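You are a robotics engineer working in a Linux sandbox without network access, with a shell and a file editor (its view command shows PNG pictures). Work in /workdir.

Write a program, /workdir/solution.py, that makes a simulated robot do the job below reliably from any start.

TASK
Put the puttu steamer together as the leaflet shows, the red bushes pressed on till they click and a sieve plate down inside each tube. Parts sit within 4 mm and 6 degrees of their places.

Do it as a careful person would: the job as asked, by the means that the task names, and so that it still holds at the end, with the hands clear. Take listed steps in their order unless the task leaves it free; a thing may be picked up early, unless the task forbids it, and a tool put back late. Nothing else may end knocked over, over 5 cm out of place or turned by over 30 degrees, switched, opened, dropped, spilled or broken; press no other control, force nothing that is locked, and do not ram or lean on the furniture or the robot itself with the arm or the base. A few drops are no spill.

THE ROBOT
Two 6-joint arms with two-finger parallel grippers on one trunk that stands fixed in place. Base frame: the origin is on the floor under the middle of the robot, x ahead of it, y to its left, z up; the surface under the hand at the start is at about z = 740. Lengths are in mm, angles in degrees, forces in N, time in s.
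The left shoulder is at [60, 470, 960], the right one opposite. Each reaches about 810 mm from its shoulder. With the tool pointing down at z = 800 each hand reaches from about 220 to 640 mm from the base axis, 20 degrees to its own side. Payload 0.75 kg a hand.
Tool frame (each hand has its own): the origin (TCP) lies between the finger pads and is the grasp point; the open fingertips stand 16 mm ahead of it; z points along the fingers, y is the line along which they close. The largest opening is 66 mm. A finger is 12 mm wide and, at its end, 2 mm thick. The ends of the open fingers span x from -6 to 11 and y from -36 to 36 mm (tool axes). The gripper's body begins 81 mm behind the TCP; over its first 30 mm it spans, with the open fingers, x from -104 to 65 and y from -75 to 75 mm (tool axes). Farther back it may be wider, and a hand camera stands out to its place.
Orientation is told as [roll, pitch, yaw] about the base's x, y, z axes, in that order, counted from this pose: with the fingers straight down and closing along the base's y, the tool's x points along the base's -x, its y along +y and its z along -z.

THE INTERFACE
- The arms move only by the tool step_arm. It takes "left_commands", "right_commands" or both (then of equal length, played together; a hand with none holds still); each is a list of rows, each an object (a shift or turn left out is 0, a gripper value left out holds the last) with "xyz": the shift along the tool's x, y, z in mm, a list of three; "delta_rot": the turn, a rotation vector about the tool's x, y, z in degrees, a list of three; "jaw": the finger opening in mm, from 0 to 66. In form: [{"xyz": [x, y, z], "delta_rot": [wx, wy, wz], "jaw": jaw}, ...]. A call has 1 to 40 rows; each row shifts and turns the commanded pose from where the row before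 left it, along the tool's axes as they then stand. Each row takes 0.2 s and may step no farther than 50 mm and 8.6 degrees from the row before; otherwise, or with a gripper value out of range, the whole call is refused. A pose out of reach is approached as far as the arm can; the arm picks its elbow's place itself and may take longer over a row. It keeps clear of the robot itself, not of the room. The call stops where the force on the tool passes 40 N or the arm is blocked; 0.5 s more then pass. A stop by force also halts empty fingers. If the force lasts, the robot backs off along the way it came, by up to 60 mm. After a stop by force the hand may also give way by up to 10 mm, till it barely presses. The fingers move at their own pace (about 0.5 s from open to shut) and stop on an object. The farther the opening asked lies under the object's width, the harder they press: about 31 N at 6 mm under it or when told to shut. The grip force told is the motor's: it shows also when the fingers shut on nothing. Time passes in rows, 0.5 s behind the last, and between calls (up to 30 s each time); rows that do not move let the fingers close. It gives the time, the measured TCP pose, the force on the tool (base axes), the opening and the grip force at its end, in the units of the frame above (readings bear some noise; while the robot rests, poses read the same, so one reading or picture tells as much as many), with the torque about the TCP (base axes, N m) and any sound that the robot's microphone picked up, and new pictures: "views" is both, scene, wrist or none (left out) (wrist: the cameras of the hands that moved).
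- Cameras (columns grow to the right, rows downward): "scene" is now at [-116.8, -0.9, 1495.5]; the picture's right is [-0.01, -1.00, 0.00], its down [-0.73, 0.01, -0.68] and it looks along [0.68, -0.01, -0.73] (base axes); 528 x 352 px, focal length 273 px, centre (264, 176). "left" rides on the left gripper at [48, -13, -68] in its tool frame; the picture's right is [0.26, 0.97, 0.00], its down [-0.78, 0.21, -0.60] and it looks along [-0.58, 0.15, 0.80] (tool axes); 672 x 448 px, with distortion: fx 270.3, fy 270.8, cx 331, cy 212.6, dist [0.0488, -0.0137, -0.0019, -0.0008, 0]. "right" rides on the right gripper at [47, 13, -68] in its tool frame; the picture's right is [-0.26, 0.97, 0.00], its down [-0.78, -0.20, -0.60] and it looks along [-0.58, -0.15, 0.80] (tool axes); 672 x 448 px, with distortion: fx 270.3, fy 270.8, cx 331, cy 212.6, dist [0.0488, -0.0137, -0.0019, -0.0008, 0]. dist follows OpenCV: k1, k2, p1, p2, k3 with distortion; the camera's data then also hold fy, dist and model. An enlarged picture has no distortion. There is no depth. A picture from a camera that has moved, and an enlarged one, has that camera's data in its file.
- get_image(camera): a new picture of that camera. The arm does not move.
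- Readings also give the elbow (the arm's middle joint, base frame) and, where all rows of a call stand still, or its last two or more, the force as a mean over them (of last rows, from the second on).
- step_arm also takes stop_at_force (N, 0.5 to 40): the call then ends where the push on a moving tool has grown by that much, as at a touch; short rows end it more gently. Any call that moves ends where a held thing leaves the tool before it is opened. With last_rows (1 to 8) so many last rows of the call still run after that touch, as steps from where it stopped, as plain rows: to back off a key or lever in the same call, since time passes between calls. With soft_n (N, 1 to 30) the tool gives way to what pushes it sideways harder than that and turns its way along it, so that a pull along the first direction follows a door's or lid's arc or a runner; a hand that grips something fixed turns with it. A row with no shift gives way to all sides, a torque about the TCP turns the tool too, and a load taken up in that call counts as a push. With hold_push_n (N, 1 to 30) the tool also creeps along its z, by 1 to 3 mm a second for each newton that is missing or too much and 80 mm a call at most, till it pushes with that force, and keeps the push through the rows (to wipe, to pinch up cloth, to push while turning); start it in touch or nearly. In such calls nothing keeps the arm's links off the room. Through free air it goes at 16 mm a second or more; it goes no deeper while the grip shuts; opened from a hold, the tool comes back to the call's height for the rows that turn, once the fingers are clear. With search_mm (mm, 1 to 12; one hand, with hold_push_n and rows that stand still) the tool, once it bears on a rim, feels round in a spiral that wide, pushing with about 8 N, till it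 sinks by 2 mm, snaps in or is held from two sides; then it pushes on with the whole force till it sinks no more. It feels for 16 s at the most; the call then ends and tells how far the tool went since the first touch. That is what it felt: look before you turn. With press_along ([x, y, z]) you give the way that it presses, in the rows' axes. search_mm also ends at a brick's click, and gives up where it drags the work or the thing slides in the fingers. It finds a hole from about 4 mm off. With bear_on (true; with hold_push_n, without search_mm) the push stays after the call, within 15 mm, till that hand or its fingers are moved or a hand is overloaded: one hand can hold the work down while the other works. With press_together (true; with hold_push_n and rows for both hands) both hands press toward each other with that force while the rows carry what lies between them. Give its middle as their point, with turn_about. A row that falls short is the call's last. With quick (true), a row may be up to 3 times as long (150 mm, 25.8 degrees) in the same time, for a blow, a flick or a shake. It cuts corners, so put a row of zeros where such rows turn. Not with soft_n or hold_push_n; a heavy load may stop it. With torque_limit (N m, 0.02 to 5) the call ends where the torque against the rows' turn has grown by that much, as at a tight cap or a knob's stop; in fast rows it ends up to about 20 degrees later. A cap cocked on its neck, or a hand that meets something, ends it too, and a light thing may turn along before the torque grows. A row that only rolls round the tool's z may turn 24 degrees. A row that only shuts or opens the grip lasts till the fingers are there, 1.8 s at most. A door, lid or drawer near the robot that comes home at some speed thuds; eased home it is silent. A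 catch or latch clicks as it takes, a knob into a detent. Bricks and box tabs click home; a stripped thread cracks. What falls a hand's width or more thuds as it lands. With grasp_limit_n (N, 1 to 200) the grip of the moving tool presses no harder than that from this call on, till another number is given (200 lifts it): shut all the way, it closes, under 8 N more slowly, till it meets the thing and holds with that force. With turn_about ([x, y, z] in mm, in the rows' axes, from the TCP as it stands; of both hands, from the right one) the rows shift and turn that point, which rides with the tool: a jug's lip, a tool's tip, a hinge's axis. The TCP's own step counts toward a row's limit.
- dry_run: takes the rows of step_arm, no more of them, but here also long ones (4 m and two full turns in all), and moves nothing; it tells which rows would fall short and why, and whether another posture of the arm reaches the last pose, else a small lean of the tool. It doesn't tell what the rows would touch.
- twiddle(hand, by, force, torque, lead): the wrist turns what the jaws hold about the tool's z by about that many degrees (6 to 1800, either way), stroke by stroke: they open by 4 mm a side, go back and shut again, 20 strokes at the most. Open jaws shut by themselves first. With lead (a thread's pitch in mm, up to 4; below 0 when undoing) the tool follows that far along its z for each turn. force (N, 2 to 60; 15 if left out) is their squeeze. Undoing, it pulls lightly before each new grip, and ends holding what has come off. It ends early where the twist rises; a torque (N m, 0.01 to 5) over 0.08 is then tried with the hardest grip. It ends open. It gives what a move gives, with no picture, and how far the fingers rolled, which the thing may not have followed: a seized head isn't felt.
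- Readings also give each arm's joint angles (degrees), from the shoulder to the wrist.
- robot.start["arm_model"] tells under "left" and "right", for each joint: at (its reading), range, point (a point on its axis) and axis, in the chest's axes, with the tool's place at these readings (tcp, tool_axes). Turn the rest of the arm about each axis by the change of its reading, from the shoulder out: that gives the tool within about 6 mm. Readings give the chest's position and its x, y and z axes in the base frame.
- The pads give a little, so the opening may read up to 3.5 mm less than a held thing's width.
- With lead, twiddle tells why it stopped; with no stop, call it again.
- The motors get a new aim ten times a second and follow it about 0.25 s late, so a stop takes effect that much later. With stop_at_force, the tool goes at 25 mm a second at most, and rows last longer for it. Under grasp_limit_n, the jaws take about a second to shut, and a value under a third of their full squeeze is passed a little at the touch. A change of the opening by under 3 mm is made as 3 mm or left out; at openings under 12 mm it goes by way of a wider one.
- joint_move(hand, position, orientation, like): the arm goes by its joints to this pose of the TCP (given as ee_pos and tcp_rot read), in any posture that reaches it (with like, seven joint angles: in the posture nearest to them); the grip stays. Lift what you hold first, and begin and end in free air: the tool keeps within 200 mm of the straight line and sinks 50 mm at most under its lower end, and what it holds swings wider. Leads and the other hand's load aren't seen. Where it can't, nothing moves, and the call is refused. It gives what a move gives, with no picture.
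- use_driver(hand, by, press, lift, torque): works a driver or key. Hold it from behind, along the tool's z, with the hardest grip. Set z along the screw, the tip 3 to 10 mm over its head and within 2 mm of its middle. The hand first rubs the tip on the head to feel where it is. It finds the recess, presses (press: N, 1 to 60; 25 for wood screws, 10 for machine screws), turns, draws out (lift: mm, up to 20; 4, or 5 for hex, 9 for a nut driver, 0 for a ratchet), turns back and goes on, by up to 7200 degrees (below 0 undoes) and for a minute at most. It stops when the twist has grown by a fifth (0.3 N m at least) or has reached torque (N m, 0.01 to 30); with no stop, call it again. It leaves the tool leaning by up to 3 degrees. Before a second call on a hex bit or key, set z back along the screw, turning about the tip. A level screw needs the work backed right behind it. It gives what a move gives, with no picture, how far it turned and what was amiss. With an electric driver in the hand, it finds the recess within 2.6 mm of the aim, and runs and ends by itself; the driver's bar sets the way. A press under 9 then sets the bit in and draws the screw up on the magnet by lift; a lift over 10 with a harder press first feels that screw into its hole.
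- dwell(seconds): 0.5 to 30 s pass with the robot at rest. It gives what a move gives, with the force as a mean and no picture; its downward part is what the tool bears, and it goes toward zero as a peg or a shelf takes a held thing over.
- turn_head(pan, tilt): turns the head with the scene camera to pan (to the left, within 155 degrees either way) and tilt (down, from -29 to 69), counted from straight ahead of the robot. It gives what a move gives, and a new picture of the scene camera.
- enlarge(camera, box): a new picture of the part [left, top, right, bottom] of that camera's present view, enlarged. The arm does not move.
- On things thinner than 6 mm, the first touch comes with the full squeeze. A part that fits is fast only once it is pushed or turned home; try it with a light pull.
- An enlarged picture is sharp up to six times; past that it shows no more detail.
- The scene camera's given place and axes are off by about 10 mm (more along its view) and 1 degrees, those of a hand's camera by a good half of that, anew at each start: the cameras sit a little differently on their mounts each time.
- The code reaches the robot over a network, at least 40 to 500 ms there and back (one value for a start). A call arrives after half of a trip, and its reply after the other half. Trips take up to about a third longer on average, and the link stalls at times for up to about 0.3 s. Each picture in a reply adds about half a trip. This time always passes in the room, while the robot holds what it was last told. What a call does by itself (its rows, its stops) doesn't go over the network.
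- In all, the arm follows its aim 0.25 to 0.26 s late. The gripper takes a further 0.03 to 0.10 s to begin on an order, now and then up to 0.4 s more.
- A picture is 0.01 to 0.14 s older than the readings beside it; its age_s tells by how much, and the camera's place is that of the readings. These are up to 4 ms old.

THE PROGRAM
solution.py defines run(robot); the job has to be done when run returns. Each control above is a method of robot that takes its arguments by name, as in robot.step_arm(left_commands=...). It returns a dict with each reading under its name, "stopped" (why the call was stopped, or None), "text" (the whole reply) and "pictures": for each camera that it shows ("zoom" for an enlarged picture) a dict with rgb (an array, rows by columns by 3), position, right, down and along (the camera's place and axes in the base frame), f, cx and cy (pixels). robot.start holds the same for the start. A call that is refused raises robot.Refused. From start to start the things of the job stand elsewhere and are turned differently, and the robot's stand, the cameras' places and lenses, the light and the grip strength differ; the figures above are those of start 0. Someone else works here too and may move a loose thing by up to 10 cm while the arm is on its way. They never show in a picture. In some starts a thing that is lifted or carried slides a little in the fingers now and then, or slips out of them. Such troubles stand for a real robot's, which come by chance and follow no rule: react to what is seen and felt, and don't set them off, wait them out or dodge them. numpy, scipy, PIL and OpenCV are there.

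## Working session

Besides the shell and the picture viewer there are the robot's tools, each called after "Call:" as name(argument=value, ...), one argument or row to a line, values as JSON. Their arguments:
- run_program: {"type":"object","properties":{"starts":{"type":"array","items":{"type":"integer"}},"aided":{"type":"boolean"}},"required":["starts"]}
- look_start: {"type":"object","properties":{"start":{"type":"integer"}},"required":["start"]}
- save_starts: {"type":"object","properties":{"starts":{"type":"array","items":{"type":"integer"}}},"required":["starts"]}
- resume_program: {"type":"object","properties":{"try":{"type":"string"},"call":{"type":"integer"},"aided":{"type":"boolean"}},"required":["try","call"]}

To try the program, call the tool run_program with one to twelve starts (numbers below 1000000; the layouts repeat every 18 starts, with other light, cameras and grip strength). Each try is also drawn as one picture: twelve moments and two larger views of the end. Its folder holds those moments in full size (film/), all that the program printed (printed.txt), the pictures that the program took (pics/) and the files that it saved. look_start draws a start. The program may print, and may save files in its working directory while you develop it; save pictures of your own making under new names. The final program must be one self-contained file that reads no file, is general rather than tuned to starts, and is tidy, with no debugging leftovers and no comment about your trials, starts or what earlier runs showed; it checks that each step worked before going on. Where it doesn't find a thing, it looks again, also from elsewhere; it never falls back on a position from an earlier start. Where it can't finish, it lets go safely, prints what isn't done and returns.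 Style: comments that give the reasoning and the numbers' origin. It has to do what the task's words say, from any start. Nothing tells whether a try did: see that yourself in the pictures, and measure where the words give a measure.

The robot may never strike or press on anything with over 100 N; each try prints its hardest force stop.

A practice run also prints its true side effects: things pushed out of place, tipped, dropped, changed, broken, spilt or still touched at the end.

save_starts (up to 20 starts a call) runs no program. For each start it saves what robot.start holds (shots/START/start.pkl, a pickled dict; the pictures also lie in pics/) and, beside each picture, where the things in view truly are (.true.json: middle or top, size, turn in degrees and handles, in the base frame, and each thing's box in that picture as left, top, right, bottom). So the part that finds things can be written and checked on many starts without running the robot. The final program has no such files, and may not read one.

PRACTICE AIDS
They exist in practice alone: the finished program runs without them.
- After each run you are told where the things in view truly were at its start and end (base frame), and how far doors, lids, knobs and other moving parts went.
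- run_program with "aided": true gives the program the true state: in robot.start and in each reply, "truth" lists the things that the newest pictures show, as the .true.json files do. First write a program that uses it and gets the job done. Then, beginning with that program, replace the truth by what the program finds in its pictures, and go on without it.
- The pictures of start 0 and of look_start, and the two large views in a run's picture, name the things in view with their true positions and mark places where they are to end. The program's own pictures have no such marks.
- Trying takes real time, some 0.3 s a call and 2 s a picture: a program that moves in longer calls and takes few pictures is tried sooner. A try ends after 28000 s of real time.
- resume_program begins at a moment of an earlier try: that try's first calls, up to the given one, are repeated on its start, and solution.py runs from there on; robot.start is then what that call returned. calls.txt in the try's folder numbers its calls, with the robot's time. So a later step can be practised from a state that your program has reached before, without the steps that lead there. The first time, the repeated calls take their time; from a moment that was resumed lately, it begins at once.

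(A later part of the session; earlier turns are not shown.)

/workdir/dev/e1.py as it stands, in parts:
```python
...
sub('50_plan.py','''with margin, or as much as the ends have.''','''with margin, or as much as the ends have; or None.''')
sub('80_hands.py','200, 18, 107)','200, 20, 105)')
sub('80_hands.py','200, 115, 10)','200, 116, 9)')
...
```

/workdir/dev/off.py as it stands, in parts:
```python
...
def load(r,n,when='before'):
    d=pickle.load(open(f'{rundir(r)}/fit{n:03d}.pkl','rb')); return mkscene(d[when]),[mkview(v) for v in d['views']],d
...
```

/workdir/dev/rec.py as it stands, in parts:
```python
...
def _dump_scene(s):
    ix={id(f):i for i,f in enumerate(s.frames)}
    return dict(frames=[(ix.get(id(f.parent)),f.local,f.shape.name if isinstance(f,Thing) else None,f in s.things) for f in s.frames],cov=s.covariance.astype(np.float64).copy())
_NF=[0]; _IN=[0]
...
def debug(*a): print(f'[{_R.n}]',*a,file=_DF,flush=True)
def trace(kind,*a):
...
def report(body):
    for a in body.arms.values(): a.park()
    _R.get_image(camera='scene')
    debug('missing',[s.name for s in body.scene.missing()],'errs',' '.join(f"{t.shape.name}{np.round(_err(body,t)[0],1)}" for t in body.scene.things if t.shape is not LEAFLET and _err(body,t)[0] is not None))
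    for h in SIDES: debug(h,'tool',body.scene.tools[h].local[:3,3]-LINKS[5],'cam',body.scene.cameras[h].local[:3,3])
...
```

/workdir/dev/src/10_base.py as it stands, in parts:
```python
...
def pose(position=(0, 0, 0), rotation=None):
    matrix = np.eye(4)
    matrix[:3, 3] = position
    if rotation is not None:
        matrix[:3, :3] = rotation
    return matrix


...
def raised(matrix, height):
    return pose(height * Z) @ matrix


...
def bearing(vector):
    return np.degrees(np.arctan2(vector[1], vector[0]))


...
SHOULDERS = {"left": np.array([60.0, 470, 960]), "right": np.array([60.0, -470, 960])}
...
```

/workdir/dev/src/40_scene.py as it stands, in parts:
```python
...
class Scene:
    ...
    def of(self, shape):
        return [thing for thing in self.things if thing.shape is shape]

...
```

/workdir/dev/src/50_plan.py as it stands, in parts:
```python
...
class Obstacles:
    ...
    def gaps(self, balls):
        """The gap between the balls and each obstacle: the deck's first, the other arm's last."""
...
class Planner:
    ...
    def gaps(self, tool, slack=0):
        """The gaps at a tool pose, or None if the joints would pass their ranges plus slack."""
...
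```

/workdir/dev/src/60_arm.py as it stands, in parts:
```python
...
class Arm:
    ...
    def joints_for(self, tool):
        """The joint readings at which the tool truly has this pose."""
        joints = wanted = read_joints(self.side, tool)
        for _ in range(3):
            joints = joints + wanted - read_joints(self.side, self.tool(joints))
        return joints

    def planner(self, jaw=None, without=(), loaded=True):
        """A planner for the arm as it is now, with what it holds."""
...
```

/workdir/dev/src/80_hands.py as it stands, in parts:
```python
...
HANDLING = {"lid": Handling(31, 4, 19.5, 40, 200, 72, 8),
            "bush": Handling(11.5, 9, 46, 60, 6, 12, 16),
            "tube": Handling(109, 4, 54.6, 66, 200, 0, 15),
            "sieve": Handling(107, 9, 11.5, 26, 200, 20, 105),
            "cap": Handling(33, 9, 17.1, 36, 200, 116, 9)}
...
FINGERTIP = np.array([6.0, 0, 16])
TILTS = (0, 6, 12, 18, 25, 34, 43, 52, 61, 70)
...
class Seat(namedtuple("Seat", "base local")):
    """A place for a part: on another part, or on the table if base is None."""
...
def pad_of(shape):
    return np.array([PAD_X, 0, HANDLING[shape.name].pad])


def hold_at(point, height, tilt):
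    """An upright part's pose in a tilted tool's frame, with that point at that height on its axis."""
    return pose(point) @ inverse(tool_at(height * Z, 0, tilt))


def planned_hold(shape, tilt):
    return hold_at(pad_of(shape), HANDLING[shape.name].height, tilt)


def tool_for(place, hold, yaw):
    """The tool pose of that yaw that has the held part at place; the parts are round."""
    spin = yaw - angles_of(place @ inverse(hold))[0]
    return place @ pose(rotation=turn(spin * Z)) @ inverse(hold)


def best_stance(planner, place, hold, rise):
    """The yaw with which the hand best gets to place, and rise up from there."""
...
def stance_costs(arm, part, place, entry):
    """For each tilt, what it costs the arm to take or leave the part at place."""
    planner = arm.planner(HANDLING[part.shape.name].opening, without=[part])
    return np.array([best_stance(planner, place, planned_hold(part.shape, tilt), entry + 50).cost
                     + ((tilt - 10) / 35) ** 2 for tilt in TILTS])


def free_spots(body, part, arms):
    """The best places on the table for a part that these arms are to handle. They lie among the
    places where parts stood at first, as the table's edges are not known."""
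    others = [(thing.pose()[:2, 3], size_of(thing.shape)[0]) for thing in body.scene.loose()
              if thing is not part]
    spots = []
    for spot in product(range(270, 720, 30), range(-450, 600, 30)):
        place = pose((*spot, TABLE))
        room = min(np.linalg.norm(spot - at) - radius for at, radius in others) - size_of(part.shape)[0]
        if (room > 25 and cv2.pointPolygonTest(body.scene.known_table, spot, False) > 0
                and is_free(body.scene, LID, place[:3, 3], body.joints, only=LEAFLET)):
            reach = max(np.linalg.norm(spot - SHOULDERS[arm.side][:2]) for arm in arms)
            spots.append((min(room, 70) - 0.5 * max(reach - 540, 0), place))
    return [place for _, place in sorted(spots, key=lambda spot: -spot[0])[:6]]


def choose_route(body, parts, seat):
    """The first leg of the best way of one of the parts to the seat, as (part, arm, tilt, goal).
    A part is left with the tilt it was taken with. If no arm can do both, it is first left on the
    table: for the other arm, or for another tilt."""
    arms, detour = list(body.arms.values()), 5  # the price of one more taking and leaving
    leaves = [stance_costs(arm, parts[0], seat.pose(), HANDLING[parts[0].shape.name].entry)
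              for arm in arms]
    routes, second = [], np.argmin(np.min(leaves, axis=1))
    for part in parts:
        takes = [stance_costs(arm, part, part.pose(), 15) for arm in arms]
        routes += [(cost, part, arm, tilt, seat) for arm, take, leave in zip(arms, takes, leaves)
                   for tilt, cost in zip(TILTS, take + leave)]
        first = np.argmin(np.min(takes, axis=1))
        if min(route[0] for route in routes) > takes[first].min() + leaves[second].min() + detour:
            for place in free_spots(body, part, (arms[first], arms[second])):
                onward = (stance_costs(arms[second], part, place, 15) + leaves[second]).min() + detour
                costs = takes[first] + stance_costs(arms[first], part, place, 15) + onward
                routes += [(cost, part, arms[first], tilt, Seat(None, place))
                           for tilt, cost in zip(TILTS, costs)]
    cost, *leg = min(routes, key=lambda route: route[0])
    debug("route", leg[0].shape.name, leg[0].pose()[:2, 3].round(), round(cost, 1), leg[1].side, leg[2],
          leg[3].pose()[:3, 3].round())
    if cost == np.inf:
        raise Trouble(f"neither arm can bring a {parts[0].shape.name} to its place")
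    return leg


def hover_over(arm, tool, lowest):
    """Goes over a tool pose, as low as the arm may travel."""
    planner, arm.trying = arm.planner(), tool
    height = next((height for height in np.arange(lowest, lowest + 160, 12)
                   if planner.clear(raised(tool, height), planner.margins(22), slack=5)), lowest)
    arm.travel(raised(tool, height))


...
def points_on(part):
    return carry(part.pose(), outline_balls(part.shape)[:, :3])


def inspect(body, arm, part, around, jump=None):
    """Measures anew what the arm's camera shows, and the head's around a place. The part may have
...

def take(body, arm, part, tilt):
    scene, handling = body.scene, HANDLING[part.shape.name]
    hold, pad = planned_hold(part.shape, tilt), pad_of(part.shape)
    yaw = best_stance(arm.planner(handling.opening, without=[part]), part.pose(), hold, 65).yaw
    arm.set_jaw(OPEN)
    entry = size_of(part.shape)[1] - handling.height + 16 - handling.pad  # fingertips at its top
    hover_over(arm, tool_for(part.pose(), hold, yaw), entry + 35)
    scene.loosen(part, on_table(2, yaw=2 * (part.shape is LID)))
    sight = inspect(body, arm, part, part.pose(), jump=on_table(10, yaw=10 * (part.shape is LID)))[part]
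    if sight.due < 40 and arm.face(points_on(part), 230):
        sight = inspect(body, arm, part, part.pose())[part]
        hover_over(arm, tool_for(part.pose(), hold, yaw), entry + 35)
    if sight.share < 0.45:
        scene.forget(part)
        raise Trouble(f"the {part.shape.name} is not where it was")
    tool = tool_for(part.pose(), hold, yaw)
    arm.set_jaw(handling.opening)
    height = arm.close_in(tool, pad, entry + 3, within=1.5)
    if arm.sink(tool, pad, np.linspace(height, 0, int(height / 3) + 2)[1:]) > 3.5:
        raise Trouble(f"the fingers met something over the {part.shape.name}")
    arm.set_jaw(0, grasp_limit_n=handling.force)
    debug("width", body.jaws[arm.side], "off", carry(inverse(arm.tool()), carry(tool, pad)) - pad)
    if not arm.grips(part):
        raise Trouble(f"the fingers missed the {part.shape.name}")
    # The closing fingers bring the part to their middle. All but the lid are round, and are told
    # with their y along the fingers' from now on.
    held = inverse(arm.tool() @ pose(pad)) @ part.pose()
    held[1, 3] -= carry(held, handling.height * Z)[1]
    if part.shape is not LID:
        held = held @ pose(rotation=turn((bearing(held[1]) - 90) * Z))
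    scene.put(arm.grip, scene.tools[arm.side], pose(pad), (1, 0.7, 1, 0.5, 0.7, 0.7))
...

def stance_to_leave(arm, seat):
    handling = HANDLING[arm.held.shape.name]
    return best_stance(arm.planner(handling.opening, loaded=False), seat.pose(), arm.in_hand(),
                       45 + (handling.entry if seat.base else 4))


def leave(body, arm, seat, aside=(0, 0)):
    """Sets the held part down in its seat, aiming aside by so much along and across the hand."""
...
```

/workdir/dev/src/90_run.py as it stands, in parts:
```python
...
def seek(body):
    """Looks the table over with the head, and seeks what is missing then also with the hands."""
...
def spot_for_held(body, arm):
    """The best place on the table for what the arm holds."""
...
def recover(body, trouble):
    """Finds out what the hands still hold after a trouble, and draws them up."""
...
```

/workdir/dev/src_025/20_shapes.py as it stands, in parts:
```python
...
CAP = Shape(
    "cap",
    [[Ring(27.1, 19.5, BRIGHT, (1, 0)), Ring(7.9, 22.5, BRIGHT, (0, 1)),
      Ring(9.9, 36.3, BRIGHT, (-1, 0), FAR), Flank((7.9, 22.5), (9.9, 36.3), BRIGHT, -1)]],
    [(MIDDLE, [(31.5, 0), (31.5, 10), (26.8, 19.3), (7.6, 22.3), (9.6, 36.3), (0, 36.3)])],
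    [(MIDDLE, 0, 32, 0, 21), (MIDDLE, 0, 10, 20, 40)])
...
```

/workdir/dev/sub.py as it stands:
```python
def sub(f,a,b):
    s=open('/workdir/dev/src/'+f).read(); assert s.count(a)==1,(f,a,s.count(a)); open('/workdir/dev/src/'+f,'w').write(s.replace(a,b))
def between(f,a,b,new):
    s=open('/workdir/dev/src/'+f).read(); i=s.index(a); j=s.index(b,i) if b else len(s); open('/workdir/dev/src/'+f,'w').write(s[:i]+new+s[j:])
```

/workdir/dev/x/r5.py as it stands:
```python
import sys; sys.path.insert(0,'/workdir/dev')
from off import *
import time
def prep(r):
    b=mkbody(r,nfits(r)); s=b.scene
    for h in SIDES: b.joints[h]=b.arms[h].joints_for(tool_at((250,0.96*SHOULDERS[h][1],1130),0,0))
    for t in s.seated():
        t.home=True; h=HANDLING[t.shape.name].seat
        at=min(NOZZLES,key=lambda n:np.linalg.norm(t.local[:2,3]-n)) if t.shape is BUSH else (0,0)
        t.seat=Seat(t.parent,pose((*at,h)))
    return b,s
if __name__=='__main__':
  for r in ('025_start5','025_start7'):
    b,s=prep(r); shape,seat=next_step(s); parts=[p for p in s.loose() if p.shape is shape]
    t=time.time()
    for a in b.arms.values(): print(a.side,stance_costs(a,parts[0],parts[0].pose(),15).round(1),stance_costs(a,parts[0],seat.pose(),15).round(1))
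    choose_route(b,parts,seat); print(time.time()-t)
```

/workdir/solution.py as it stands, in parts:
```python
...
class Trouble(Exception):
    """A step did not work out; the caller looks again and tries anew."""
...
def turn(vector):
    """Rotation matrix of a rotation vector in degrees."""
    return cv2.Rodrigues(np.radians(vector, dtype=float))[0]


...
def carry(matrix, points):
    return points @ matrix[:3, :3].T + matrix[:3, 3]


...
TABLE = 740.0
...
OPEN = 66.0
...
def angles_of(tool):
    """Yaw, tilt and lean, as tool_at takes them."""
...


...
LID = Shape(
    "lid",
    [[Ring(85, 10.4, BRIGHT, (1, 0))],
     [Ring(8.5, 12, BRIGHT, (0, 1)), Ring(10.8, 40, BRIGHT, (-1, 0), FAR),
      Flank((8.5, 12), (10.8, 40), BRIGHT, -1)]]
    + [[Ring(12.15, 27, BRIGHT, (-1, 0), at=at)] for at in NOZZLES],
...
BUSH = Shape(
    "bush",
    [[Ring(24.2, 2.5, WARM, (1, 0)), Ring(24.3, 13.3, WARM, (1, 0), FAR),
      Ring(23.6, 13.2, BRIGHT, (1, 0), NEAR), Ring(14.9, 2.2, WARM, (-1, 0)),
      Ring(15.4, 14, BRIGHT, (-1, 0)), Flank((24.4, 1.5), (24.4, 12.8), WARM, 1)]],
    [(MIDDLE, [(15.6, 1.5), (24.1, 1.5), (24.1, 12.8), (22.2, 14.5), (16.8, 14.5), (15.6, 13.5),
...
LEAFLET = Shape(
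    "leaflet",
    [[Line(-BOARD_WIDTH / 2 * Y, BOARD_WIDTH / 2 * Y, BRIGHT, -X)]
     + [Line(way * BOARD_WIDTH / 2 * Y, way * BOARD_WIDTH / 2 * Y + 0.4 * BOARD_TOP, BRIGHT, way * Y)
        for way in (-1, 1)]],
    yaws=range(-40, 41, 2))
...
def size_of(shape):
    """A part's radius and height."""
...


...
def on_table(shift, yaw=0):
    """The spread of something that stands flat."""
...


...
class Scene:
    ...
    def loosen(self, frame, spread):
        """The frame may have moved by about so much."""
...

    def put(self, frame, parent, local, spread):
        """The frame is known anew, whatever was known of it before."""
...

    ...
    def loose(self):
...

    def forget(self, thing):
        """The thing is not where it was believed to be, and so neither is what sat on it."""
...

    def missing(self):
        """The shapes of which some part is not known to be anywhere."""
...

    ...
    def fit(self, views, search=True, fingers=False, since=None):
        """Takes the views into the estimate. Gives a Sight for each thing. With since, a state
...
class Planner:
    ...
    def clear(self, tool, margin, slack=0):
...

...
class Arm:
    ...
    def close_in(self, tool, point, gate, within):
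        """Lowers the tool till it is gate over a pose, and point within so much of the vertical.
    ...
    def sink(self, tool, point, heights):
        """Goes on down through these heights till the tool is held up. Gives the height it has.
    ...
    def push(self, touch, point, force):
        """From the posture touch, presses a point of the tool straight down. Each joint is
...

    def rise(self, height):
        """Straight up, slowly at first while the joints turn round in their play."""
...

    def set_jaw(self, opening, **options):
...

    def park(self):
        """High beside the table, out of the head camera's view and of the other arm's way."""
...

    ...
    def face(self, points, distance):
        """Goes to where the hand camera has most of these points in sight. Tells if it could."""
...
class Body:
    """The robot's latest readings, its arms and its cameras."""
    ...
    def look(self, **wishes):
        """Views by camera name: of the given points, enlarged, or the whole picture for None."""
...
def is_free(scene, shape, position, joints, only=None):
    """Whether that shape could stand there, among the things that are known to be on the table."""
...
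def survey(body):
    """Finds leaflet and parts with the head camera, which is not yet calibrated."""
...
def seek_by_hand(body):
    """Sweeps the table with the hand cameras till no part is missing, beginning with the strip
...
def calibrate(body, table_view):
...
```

```bash
cd /workdir/dev; cat > x/env2.py <<'E'
from r5 import *
b,s=prep('025_start10'); arm=b.arms['right']
print([ (t.shape.name,t.pose()[:2,3].round().tolist()) for t in s.things if t.parent is None])
part=max(s.of(CAP),key=lambda t:np.linalg.norm(t.pose()[:2,3]-SHOULDERS['right'][:2])); s.wanted=()
print(part.pose()[:3,3], bearing(part.pose()[:3,3]-SHOULDERS['right']))
pl=arm.planner(36,without=[part])
for tilt in (43,48,52,56,61,66,70):
  for yaw in (15,22,30,37,45,52):
    tool=tool_for(part.pose(),planned_hold(CAP,tilt),yaw)
    g=pl.gaps(tool,slack=1800); j=arm.joints_for(tool)
    if j[1]<73: print(tilt,yaw,j.round(1),arm.joints_for(raised(tool,65)).round(),g.min().round(),g.argmin())
E
python3 x/env2.py; python3 - <<'E'
import pickle
st=pickle.load(open('/workdir/shots/10/start.pkl','rb')); print([j['range'] for j in st['arm_model']['right']['joints']] if 'joints' in st['arm_model']['right'] else st['arm_model']['right'])
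E
```

```text
[('leaflet', [659.0, 219.0]), ('cap', [416.0, -158.0]), ('pot', [410.0, 11.0]), ('cap', [455.0, -462.0]), ('cap', [690.0, -77.0]), ('sieve', [564.0, -45.0])]
[689.96 -77.02 739.62] 31.956546473310826
52 22 [-33.4  71.7  37.   24.   23.2 -30.1] [-33.  64.  39.  19.  28. -25.] 3.0 31
52 30 [-31.3  70.7  38.9   3.2  19.4  -4.5] [-31.  63.  41.   2.  25.  -3.] 8.0 31
52 37 [-29.5  71.1  38.1 -18.   20.5  21.1] [-29.  64.  40. -15.  26.  18.] 18.0 31
56 15 [-35.5  72.1  38.3  47.2  24.4 -57.3] [-36.  64.  41.  40.  28. -49.] 4.0 31
56 22 [-33.6  70.1  42.4  38.7  16.9 -44.9] [-34.  62.  45.  29.  21. -35.] 0.0 31
56 30 [-31.4  69.3  44.2   8.2  11.6  -9.5] [-31.  62.  47.   5.  17.  -6.] 7.0 31
56 37 [-29.4  69.6  43.5 -28.9  13.2  31.9] [-29.  62.  46. -22.  18.  24.] 18.0 31
56 45 [-27.2  71.3  39.9 -48.4  20.4  56.1] [-27.  63.  43. -40.  24.  47.] 25.0 1
61 15 [-35.9  71.1  43.4  69.4  21.  -79.5] [-36.  63.  47.  59.  23. -68.] 1.0 31
61 22 [-33.8  69.3  47.2  72.1  12.6 -78.2] [-34.  61.  51.  53.  15. -59.] -2.0 31
61 30 [-31.4  68.5  48.9  33.7   4.5 -35. ] [-31.  60.  52.  16.   8. -17.] 7.0 31
61 37 [-29.3  68.8  48.3 -73.3   7.1  76.3] [-29.  61.  52. -43.  10.  46.] 18.0 31
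61 45 [-26.9  70.4  44.9 -75.4  16.4  83.1] [-27.  62.  49. -61.  18.  68.] 18.0 1
66 15 [ -36.2   71.1   46.7   92.9   21.3 -102.8] [-36.  62.  51.  82.  21. -91.] -2.0 31
66 22 [ -34.    69.4   50.4  110.4   14.  -116.4] [-34.  61.  55.  91.  13. -97.] -3.0 31
66 30 [ -31.4   68.6   52.1  157.5    8.  -158.8] [ -31.   60.   56.  130.    4. -131.] 7.0 31
66 37 [ -29.2   68.9   51.5 -138.4    9.6  141.3] [ -29.   60.   56. -109.    7.  111.] 9.0 1
66 45 [ -26.6   70.4   48.3 -105.7   17.   113.2] [-27.  62.  53. -91.  17.  98.] 9.0 1
66 52 [-24.6  72.9  42.8 -91.4  24.7 102.5] [-25.  64.  48. -83.  25.  93.] 9.0 1
70 15 [ -36.4   71.7   48.3  108.1   23.6 -117.8] [ -36.   63.   53.   99.   23. -108.] -3.0 31
70 22 [ -34.1   70.    52.1  129.1   17.8 -135.1] [ -34.   61.   57.  117.   15. -123.] -4.0 31
70 30 [ -31.5   69.2   53.7  166.1   14.  -167.4] [ -31.   60.   58.  161.   10. -162.] 2.0 1
70 37 [ -29.1   69.5   53.1 -155.8   14.8  158.7] [ -29.   61.   58. -145.   11.  148.] 2.0 1
70 45 [ -26.5   70.9   49.9 -123.6   19.9  131. ] [ -26.   62.   55. -113.   18.  119.] 2.0 1
{'at': [38.88, 0.31, 0.0, 93.29, 0.15, 86.87, 38.89], 'range': [[-175.0, 175.0], [-104.0, 70.0], [0.0, 0.0], [2.0, 178.0], [-175.0, 175.0], [-105.0, 126.0], [-175.0, 175.0]], 'point': [[60.0, -470.0, -48.1], [60.0, -470.0, 0.0], [60.0, -470.0, 0.0], [107.6, -431.6, 299.7], [263.0, -306.3, 287.1], [340.7, -243.7, 280.8], [339.8, -244.0, 176.1]], 'axis': [[0.0, 0.0, 1.0], [-0.6277, 0.7784, 0.0], [0.0, 0.0, 0.0], [-0.6277, 0.7784, 0.0], [0.7769, 0.6265, -0.0628], [-0.6276, 0.7785, 0.0026], [-0.008, -0.0032, -1.0]], 'slides': [False, False, False, False, False, False, False], 'tcp': [339.1, -244.3, 81.1], 'tool_axes': [[-1.0, 0.001, 0.0072], [0.001, 1.0, -0.0032], [-0.0073, -0.0032, -1.0]]}
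```

```bash
cd /workdir/dev; python3 - <<'E'
from sub import *
between('80_hands.py','def free_spots(','def choose_route(','''def room_at(scene, part, spot):
    """How far the part would stand from its neighbours there. The table's edges are not known, so
    only the area among the places where parts stood at first is taken to have room."""
    if (cv2.pointPolygonTest(scene.known_table, tuple(map(float, spot)), True) < -15
            or not is_free(scene, LID, np.r_[spot, TABLE], None, only=LEAFLET)):
        return 0
    return min(np.linalg.norm(spot - other.pose()[:2, 3]) - size_of(other.shape)[0]
               for other in scene.loose() if other is not part) - size_of(part.shape)[0]


def free_spots(body, part, arms):
    """The best places on the table for a part that these arms are to handle."""
    spots = []
    for spot in product(range(270, 720, 30), range(-450, 600, 30)):
        room = room_at(body.scene, part, spot)
        if room > 25:
            reach = max(np.linalg.norm(spot - SHOULDERS[arm.side][:2]) for arm in arms)
            spots.append((min(room, 70) - 0.5 * max(reach - 540, 0), pose((*spot, TABLE))))
    return [place for _, place in sorted(spots, key=lambda spot: -spot[0])[:6]]


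''')
sub('80_hands.py','''def stance_to_leave(''','''# Where a fingertip can bear on the flat parts, as a radius and a height.
TOPS = {"lid": (72, 11), "bush": (19.5, 14.5), "cap": (22, 20.3)}


def drag(body, part):
    """Slides a flat part that is beyond a grip to a better place. The shut fingertips, pressed on
    its top, reach some 25 mm farther."""
    arms, (radius, top), place = body.arms.values(), TOPS[part.shape.name], part.pose()
    ways = [turn(angle * Z)[:, 0] for angle in range(0, 360, 30)]
    shifts = [45 * way for way in ways if room_at(body.scene, part, (place[:3, 3] + 45 * way)[:2]) > 8]
    shift = min(shifts, default=0 * Z, key=lambda shift: min(
        stance_costs(arm, part, pose(shift) @ place, 15).min() for arm in arms))
    options = []
    for arm, way, tilt in product(arms, ways, TILTS):
        spot, hold = pose(place[:3, 3] + radius * way), hold_at(FINGERTIP, top, tilt)
        cost, yaw = best_stance(arm.planner(0), raised(spot, 6), hold, 40)
        if yaw is not None:
            tool = tool_for(spot, hold, yaw)
            if arm.planner(0, without=[part]).clear(pose(shift) @ tool, 0):
                options.append((cost + (tilt / 35) ** 2, arm, tool))
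    if not (options and shifts):
        raise Trouble(f"neither arm can reach the {part.shape.name}")
    cost, arm, tool = min(options, key=lambda option: option[0])
    debug("drag", part.shape.name, shift, cost, arm.side, angles_of(tool), arm.joints_for(tool))
    approach(body, arm, part, tool, 45)
    tool = pose(part.pose()[:3, 3] - place[:3, 3]) @ tool
    arm.set_jaw(0, grasp_limit_n=6)
    height = arm.close_in(tool, FINGERTIP, 6, within=2)
    arm.sink(tool, FINGERTIP, np.arange(height - 2.5, -3, -2.5))
    for share in np.linspace(0, 1, 7):
        arm.push(arm.joints_for(pose(share * shift) @ tool), FINGERTIP, 5)
        debug("dragging", carry(arm.tool(), FINGERTIP), _R.last[arm.side + "_wrist_force"])
    arm.rise(50)
    body.scene.put(part, None, pose(shift / 2) @ part.local, on_table(12, yaw=10 * (part.shape is LID)))
    inspect(body, arm, part, part.pose())


def stance_to_leave(''')
between('80_hands.py','def take(','    tool = tool_for(part.pose(), hold, yaw)\n    arm.set_jaw(handling.opening)','''def approach(body, arm, part, tool, lowest):
    """Hovers over a tool pose at a loose part, and measures where that part now is."""
    spin = float(part.shape is LID)  # the others are round
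    arm.set_jaw(OPEN)
    hover_over(arm, tool, lowest)
    body.scene.loosen(part, on_table(2, yaw=2 * spin))
    sight = inspect(body, arm, part, part.pose(), jump=on_table(10, yaw=10 * spin))[part]
    if sight.due < 40 and arm.face(points_on(part), 230):
        sight = inspect(body, arm, part, part.pose())[part]
        hover_over(arm, tool, lowest)
    if sight.share < 0.45:
        body.scene.forget(part)
        raise Trouble(f"the {part.shape.name} is not where it was")


def take(body, arm, part, tilt):
    scene, handling = body.scene, HANDLING[part.shape.name]
    hold, pad = planned_hold(part.shape, tilt), pad_of(part.shape)
    yaw = best_stance(arm.planner(handling.opening, without=[part]), part.pose(), hold, 65).yaw
    entry = size_of(part.shape)[1] - handling.height + 16 - handling.pad  # fingertips at its top
    approach(body, arm, part, tool_for(part.pose(), hold, yaw), entry + 35)
''')
E
cat > x/dragtest.py <<'E'
def run(robot):
    body=Body(robot); scene=body.scene
    calibrate(body,survey(body)); seek_by_hand(body)
    scene.known_table = cv2.convexHull(np.float32([part.pose()[:2, 3] for part in scene.loose()]))
    far=lambda t:min(np.linalg.norm(t.pose()[:2,3]-s[:2]) for s in SHOULDERS.values())
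    for part in (max(scene.of(CAP),key=far),min(scene.of(BUSH),key=lambda t:t.pose()[0,3]),scene.of(LID)[0]):
        try:
            debug('from',part.pose()[:3,3]); drag(body,part); debug('to',part.pose()[:3,3]); body.park()
        except Trouble as t: recover(body,t)
    report(body)
E
(sed '/^def run(robot)/,$d' src/90_run.py > /tmp/90.py; cat src/[1-8]*.py /tmp/90.py x/dragtest.py rec.py > ../solution.py); python3 -m pyflakes ../solution.py 2>&1 | head
```

```text
python3.13: No module named pyflakes
```

Call:
run_program(
  starts=[10,7,28],
  aided=true,
)

```text
start 10: the program ran to its end; ended at 348 s after 174 calls; force stops 0; side effects: none; picture: runs/027_start10/film.png
truly, at the start (base frame, mm): steamer pot middle [406.0, 12.0, 780.0], turned -92.0 degrees; nozzle lid middle [494.0, 268.0, 762.0], turned -123.0 degrees; puttu tube middle [495.0, -195.0, 803.0], turned -76.0 degrees; sieve plate middle [559.0, -43.0, 797.0], turned -125.0 degrees; vented cap middle [450.0, -460.0, 760.0], turned -36.0 degrees; puttu tube middle [300.0, -367.0, 803.0], turned -15.0 degrees; sieve plate middle [282.0, -248.0, 797.0], turned -42.0 degrees; vented cap middle [685.0, -75.0, 760.0], turned 55.0 degrees; puttu tube middle [493.0, -283.0, 803.0], turned 72.0 degrees; sieve plate middle [381.0, -311.0, 797.0], turned 92.0 degrees; vented cap middle [410.0, -156.0, 760.0], turned -90.0 degrees; rubber bush middle [257.0, 115.0, 747.0], turned 159.0 degrees; rubber bush middle [311.0, 219.0, 747.0], turned 174.0 degrees; rubber bush middle [306.0, 373.0, 747.0], turned -98.0 degrees; leaflet middle [749.0, 213.0, 873.0], turned -95.0 degrees
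truly, at the end (base frame, mm): steamer pot middle [406.0, 12.0, 780.0], turned -92.0 degrees; nozzle lid middle [513.0, 238.0, 762.0], turned -121.0 degrees; puttu tube middle [495.0, -195.0, 803.0], turned -76.0 degrees; sieve plate middle [559.0, -43.0, 797.0], turned -125.0 degrees; vented cap middle [450.0, -460.0, 760.0], turned -36.0 degrees; puttu tube middle [300.0, -367.0, 803.0], turned -15.0 degrees; sieve plate middle [282.0, -248.0, 797.0], turned -42.0 degrees; vented cap middle [685.0, -75.0, 760.0], turned 55.0 degrees; puttu tube middle [493.0, -283.0, 803.0], turned 72.0 degrees; sieve plate middle [381.0, -311.0, 797.0], turned 92.0 degrees; vented cap middle [410.0, -156.0, 760.0], turned -90.0 degrees; rubber bush middle [255.0, 117.0, 747.0], turned 159.0 degrees; rubber bush middle [311.0, 219.0, 747.0], turned 174.0 degrees; rubber bush middle [306.0, 373.0, 747.0], turned -98.0 degrees
neither arm can reach the cap
cpu 56 calls 174

start 7: the program ran to its end; ended at 460 s after 293 calls; force stops 0; side effects: none; picture: runs/027_start7/film.png
truly, at the start (base frame, mm): steamer pot middle [370.0, 33.0, 780.0], turned -84.0 degrees; nozzle lid middle [347.0, 251.0, 762.0], turned 90.0 degrees; puttu tube middle [457.0, -132.0, 803.0], turned -94.0 degrees; sieve plate middle [358.0, -358.0, 797.0], turned -68.0 degrees; vented cap middle [226.0, -142.0, 760.0], turned 26.0 degrees; puttu tube middle [455.0, -210.0, 803.0], turned -90.0 degrees; sieve plate middle [651.0, -167.0, 797.0], turned -161.0 degrees; vented cap middle [269.0, -252.0, 760.0], turned -173.0 degrees; puttu tube middle [493.0, -312.0, 803.0], turned -27.0 degrees; sieve plate middle [379.0, -151.0, 797.0], turned -172.0 degrees; vented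 cap middle [549.0, -149.0, 760.0], turned -106.0 degrees; rubber bush middle [248.0, 425.0, 747.0], turned -9.0 degrees; rubber bush middle [392.0, 431.0, 747.0], turned 100.0 degrees; leaflet middle [689.0, 160.0, 873.0], turned -98.0 degrees
truly, at the end (base frame, mm): steamer pot middle [370.0, 33.0, 780.0], turned -84.0 degrees; nozzle lid middle [379.0, 233.0, 762.0], turned 89.0 degrees; puttu tube middle [457.0, -132.0, 803.0], turned -94.0 degrees; sieve plate middle [358.0, -358.0, 797.0], turned -68.0 degrees; vented cap middle [226.0, -142.0, 760.0], turned 26.0 degrees; puttu tube middle [455.0, -210.0, 803.0], turned -90.0 degrees; sieve plate middle [651.0, -167.0, 797.0], turned -161.0 degrees; vented cap middle [269.0, -252.0, 760.0], turned -173.0 degrees; puttu tube middle [493.0, -312.0, 803.0], turned -27.0 degrees; sieve plate middle [379.0, -151.0, 797.0], turned -172.0 degrees; vented cap middle [586.0, -237.0, 760.0], turned -109.0 degrees; rubber bush middle [248.0, 425.0, 747.0], turned -9.0 degrees; rubber bush middle [392.0, 431.0, 747.0], turned 100.0 degrees
cpu 87 calls 293

start 28: the program ran to its end; ended at 335 s after 175 calls; force stops 0; side effects: none; picture: runs/027_start28/film.png
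truly, at the start (base frame, mm): steamer pot middle [406.0, 12.0, 780.0], turned -92.0 degrees; nozzle lid middle [494.0, 268.0, 762.0], turned -123.0 degrees; puttu tube middle [495.0, -195.0, 803.0], turned -76.0 degrees; sieve plate middle [559.0, -43.0, 797.0], turned -125.0 degrees; vented cap middle [450.0, -460.0, 760.0], turned -36.0 degrees; puttu tube middle [300.0, -367.0, 803.0], turned -15.0 degrees; sieve plate middle [282.0, -248.0, 797.0], turned -42.0 degrees; vented cap middle [685.0, -74.0, 760.0], turned 55.0 degrees; puttu tube middle [493.0, -283.0, 803.0], turned 72.0 degrees; sieve plate middle [381.0, -311.0, 797.0], turned 92.0 degrees; vented cap middle [410.0, -156.0, 760.0], turned -90.0 degrees; rubber bush middle [257.0, 115.0, 747.0], turned 159.0 degrees; rubber bush middle [311.0, 220.0, 747.0], turned 174.0 degrees; rubber bush middle [306.0, 373.0, 747.0], turned -98.0 degrees; leaflet middle [749.0, 214.0, 873.0], turned -95.0 degrees
truly, at the end (base frame, mm): steamer pot middle [406.0, 12.0, 780.0], turned -92.0 degrees; nozzle lid middle [515.0, 236.0, 762.0], turned -122.0 degrees; puttu tube middle [495.0, -195.0, 803.0], turned -76.0 degrees; sieve plate middle [559.0, -43.0, 797.0], turned -125.0 degrees; vented cap middle [450.0, -460.0, 760.0], turned -36.0 degrees; puttu tube middle [300.0, -367.0, 803.0], turned -15.0 degrees; sieve plate middle [282.0, -248.0, 797.0], turned -42.0 degrees; vented cap middle [685.0, -74.0, 760.0], turned 55.0 degrees; puttu tube middle [493.0, -283.0, 803.0], turned 72.0 degrees; sieve plate middle [381.0, -311.0, 797.0], turned 92.0 degrees; vented cap middle [410.0, -156.0, 760.0], turned -90.0 degrees; rubber bush middle [256.0, 117.0, 747.0], turned 158.0 degrees; rubber bush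 middle [311.0, 220.0, 747.0], turned 174.0 degrees; rubber bush middle [306.0, 373.0, 747.0], turned -98.0 degrees
neither arm can reach the cap
cpu 58 calls 175
```

```bash
cd /workdir/dev; grep -v "detect\|unseen" ../runs/027_start7/debug.txt | cut -c1-170 | head -50; cat > x/env3.py <<'E'
from r5 import *
b,s=prep('027_start10'); arm=b.arms['right']
part=max(s.of(CAP),key=lambda t:np.linalg.norm(t.pose()[:2,3]-SHOULDERS['right'][:2]))
pl=arm.planner(0); names=['deck','floor','trunk','wall','l','l','s','s']+[t.shape.name for t in s.things for _ in t.shape.bulk]+['arm']
for tilt in (43,52,61):
  for yaw in (15,30,45):
    tool=tool_for(pose(part.pose()[:3,3]+22*turn(210*Z)[:,0]+6*Z),hold_at(FINGERTIP,20.3,tilt),yaw)
    g=pl.gaps(tool,slack=1800); j=arm.joints_for(tool); g2=pl.gaps(pose(45*turn(210*Z)[:,0])@tool,slack=1800)
    print(tilt,yaw,j.round(1),g.min().round(),names[g.argmin()],g2.min().round(),names[g2.argmin()])
print([(a,room_at(s,part,(part.pose()[:3,3]+45*turn(a*Z)[:,0])[:2])) for a in range(0,360,30)])
E
python3 x/env3.py | sed 's/np.float64//g'
```

```text
[181] from [ 545.54 -149.91  739.95]
[181] drag cap [ 22.5  -38.97   0.  ] 3.678079333614511 right [30.  6.  0.] [-29.74  56.03  53.32  -3.91  64.36  -1.74]
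[187] fit42 cap err[ 1.   1.2 -0.1] true tilt 0 foot [740.0, 780.0] lean 0.1 z 739.8 | *cap:0.96/123
[201] dragging [ 551.9  -171.38  749.25] [2.1, 0.7, 1.2]
[202] dragging [ 554.21 -176.07  748.96] [-1.0, -0.2, 2.0]
[203] dragging [ 558.35 -182.85  748.71] [-1.0, 0.1, 1.4]
[204] dragging [ 561.77 -189.14  748.63] [-3.8, -2.6, 1.9]
[205] dragging [ 564.05 -193.8   748.53] [-7.5, -2.9, 3.3]
[206] dragging [ 567.64 -200.75  748.53] [-6.9, -1.9, 3.0]
[207] dragging [ 571.47 -207.42  747.84] [3.6, 2.5, 3.8]
[216] fit43 cap err[-33.8  77.6  -0. ] true tilt 0 foot [740.0, 780.0] lean 0.0 z 739.8 | *cap:0.08/139
[216] to [ 548.14 -161.66  739.76]
[217] from [196.98  -3.45 740.11]
[217] drag bush [ 22.5  -38.97   0.  ] 1.4428241393866266 right [90. -0.  0.] [-70.09  43.    80.25  -3.99  56.32  18.02]
[223] fit44 bush err[-0.5 -0.6  0.9] true tilt 0 foot [740.0, 755.0] lean 0.0 z 740.2 | pot:0.26/47 *bush:0.62/173
[240] dragging [215.69  -4.67 751.65] [2.7, 4.4, 7.4]
[241] dragging [215.59  -7.3  751.45] [2.9, 12.8, 9.7]
[242] dragging [216.2  -12.29 750.93] [1.1, 13.6, 10.1]
[243] dragging [226.46 -26.98 748.95] [2.0, 2.2, 3.7]
[244] dragging [225.86 -37.68 742.2 ] [0.8, 2.6, 0.8]
[245] dragging [226.01 -40.72 741.21] [0.7, 9.3, 4.3]
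[246] dragging [229.73 -47.19 740.99] [0.0, 8.7, 3.7]
[255] fit45 bush err[ 0.2 -0.8  1. ] true tilt 0 foot [740.0, 755.0] lean 0.0 z 740.3 | sieve:0.02/13 *bush:0.72/136
[255] to [194.45 -11.28 740.27]
[256] from [342.18 248.59 739.61]
[256] drag lid [ 38.97 -22.5    0.  ] 1.5793418699434973 left [-30.  -0.   0.] [ 32.55  32.24 103.2   -1.52  42.12   5.58]
[262] fit46 lid err[-1.4  0.  -0.1] true tilt 0 foot [740.0, 784.0] lean 0.1 z 739.7 | leaflet:0.19/21 *lid:0.90/256
[276] dragging [415.07 248.47 749.63] [3.6, -2.2, 10.9]
[277] dragging [415.17 248.45 749.64] [-6.8, 4.9, 13.6]
[278] dragging [420.86 244.92 749.43] [-8.0, 5.2, 15.1]
[279] dragging [427.01 241.33 749.73] [-8.8, 5.8, 14.4]
[280] dragging [434.34 236.75 749.47] [-8.4, 6.4, 16.3]
[281] dragging [440.84 232.77 749.43] [-7.7, 4.7, 15.4]
[282] dragging [447.13 228.79 749.3 ] [-9.8, 5.4, 14.2]
[291] fit47 lid err[-1.4 -0.3 -0.1] true tilt 0 foot [740.0, 784.0] lean 0.1 z 739.7 | leaflet:0.35/62 *lid:0.91/269
[291] to [373.45 230.51 739.7 ]
[293] missing [] errs bush[-7.1 -2.8  0.7] sieve[-3.2 -0.3 -0.4] sieve[-3.2 -2.   0.2] cap[-3.  -2.6 -0.1] sieve[-2.7 -2.4  0.1] lid[-5.5 -2.5 -0.3] bush[-6.5 -2.2  0.4] 
[293] left tool [-0.56  0.03  1.62] cam [ 52.57 -14.24 -74.89]
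[293] right tool [-0.33  0.39  1.45] cam [ 49.79  14.21 -63.7 ]
43 15 [-34.7  69.   37.8  22.   35.7 -33.5] -7.0 sieve -2.0 sieve
43 30 [-31.3  66.6  42.6   0.3  28.8  -1.7] 4.0 cap -4.0 tube
43 45 [-27.8  68.5  38.8 -23.6  33.6  32.4] 4.0 cap 0.0 tube
52 15 [-35.5  65.   50.9  47.8  22.8 -59.5] -14.0 sieve -10.0 tube
52 30 [-31.3  63.   55.1   7.5  11.1  -9. ] 0.0 tube -29.0 tube
52 45 [-27.1  64.5  51.9 -49.3  19.3  58.1] 4.0 cap -22.0 tube
61 15 [ -36.3   64.3   58.2   91.1   20.3 -102.7] -13.0 sieve -16.0 tube
61 30 [ -31.4   62.3   62.4  155.9    6.8 -157.4] -29.0 tube -30.0 tube
61 45 [ -26.5   63.7   59.3 -103.1   16.3  111.9] -15.0 tube -32.0 tube
[(0, 0), (30, 0), (60, 0), (90, 0), (120, (47.32629977652287)), (150, (31.08382871904071)), (180, (30.56399216233642)), (210, (46.1255030251037)), (240, (68.93023644062428)), (270, 0), (300, 0), (330, 0)]
```

```bash
cd /workdir/dev; python3 - <<'E'
from sub import *
sub('80_hands.py','''TOPS = {"lid": (72, 11), "bush": (19.5, 14.5), "cap": (22, 20.3)}''','''TOPS = {"lid": (72, 11), "cap": (22, 20.3)}''')
sub('80_hands.py','# Where a fingertip can bear on the flat parts, as a radius and a height.','# Where a fingertip can bear on the flat steel parts, as a radius and a height. Rubber won\'t slide.')
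sub('80_hands.py','''    if sight.share < 0.45:
        body.scene.forget(part)
        raise Trouble(f"the {part.shape.name} is not where it was")
''','''    if sight.share < 0.45:
        lose(body.scene, part)
''')
sub('80_hands.py','''def approach(''','''def lose(scene, part):
    scene.forget(part)
    raise Trouble(f"the {part.shape.name} is not where it was")


def approach(''')
sub('80_hands.py','''        scene.forget(part)
        raise Trouble(f"the {part.shape.name} is not where it was left")
''','''        lose(scene, part)
''')
sub('80_hands.py','''    height = arm.close_in(tool, pad, entry + 3, within=1.5)
''','''    height = arm.close_in(tool, pad, entry + 3, within=1.5)
    sights = scene.fit(body.look(**{arm.side: None}))
    trace("inspect", body, part, sights)
    if sights[part].gone:  # someone took it from under the hand
        lose(scene, part)
''')
E
cat > x/dragtest.py <<'E'
def run(robot):
    body=Body(robot); scene=body.scene
    calibrate(body,survey(body)); seek_by_hand(body)
    scene.known_table = cv2.convexHull(np.float32([part.pose()[:2, 3] for part in scene.loose()]))
    far=lambda t:min(np.linalg.norm(t.pose()[:2,3]-s[:2]) for s in SHOULDERS.values())
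    for _ in range(4):
        try:
            if scene.missing(): seek(body)
            body.park(); part=min(scene.of(BUSH),key=lambda t:t.pose()[0,3])
            part,arm,tilt,goal=choose_route(body,[part],Seat(None,pose((300,120,740))))
            take(body,arm,part,tilt); leave(body,arm,spot_for_held(body,arm)); break
        except Trouble as t: recover(body,t)
    for part in sorted(scene.of(CAP),key=far)[1:]:
        try:
            body.park(); debug('from',part.pose()[:3,3]); drag(body,part); debug('to',part.pose()[:3,3])
        except Trouble as t: recover(body,t)
    report(body)
E
cat > xb.sh <<'E'
#!/bin/bash
cd /workdir/dev; sed '/^def run(robot)/,$d' src/90_run.py > /tmp/90.py; cat src/[1-8]*.py /tmp/90.py x/$1.py rec.py > ../solution.py
E
chmod +x xb.sh; ./xb.sh dragtest
```

```text
(no output)
```

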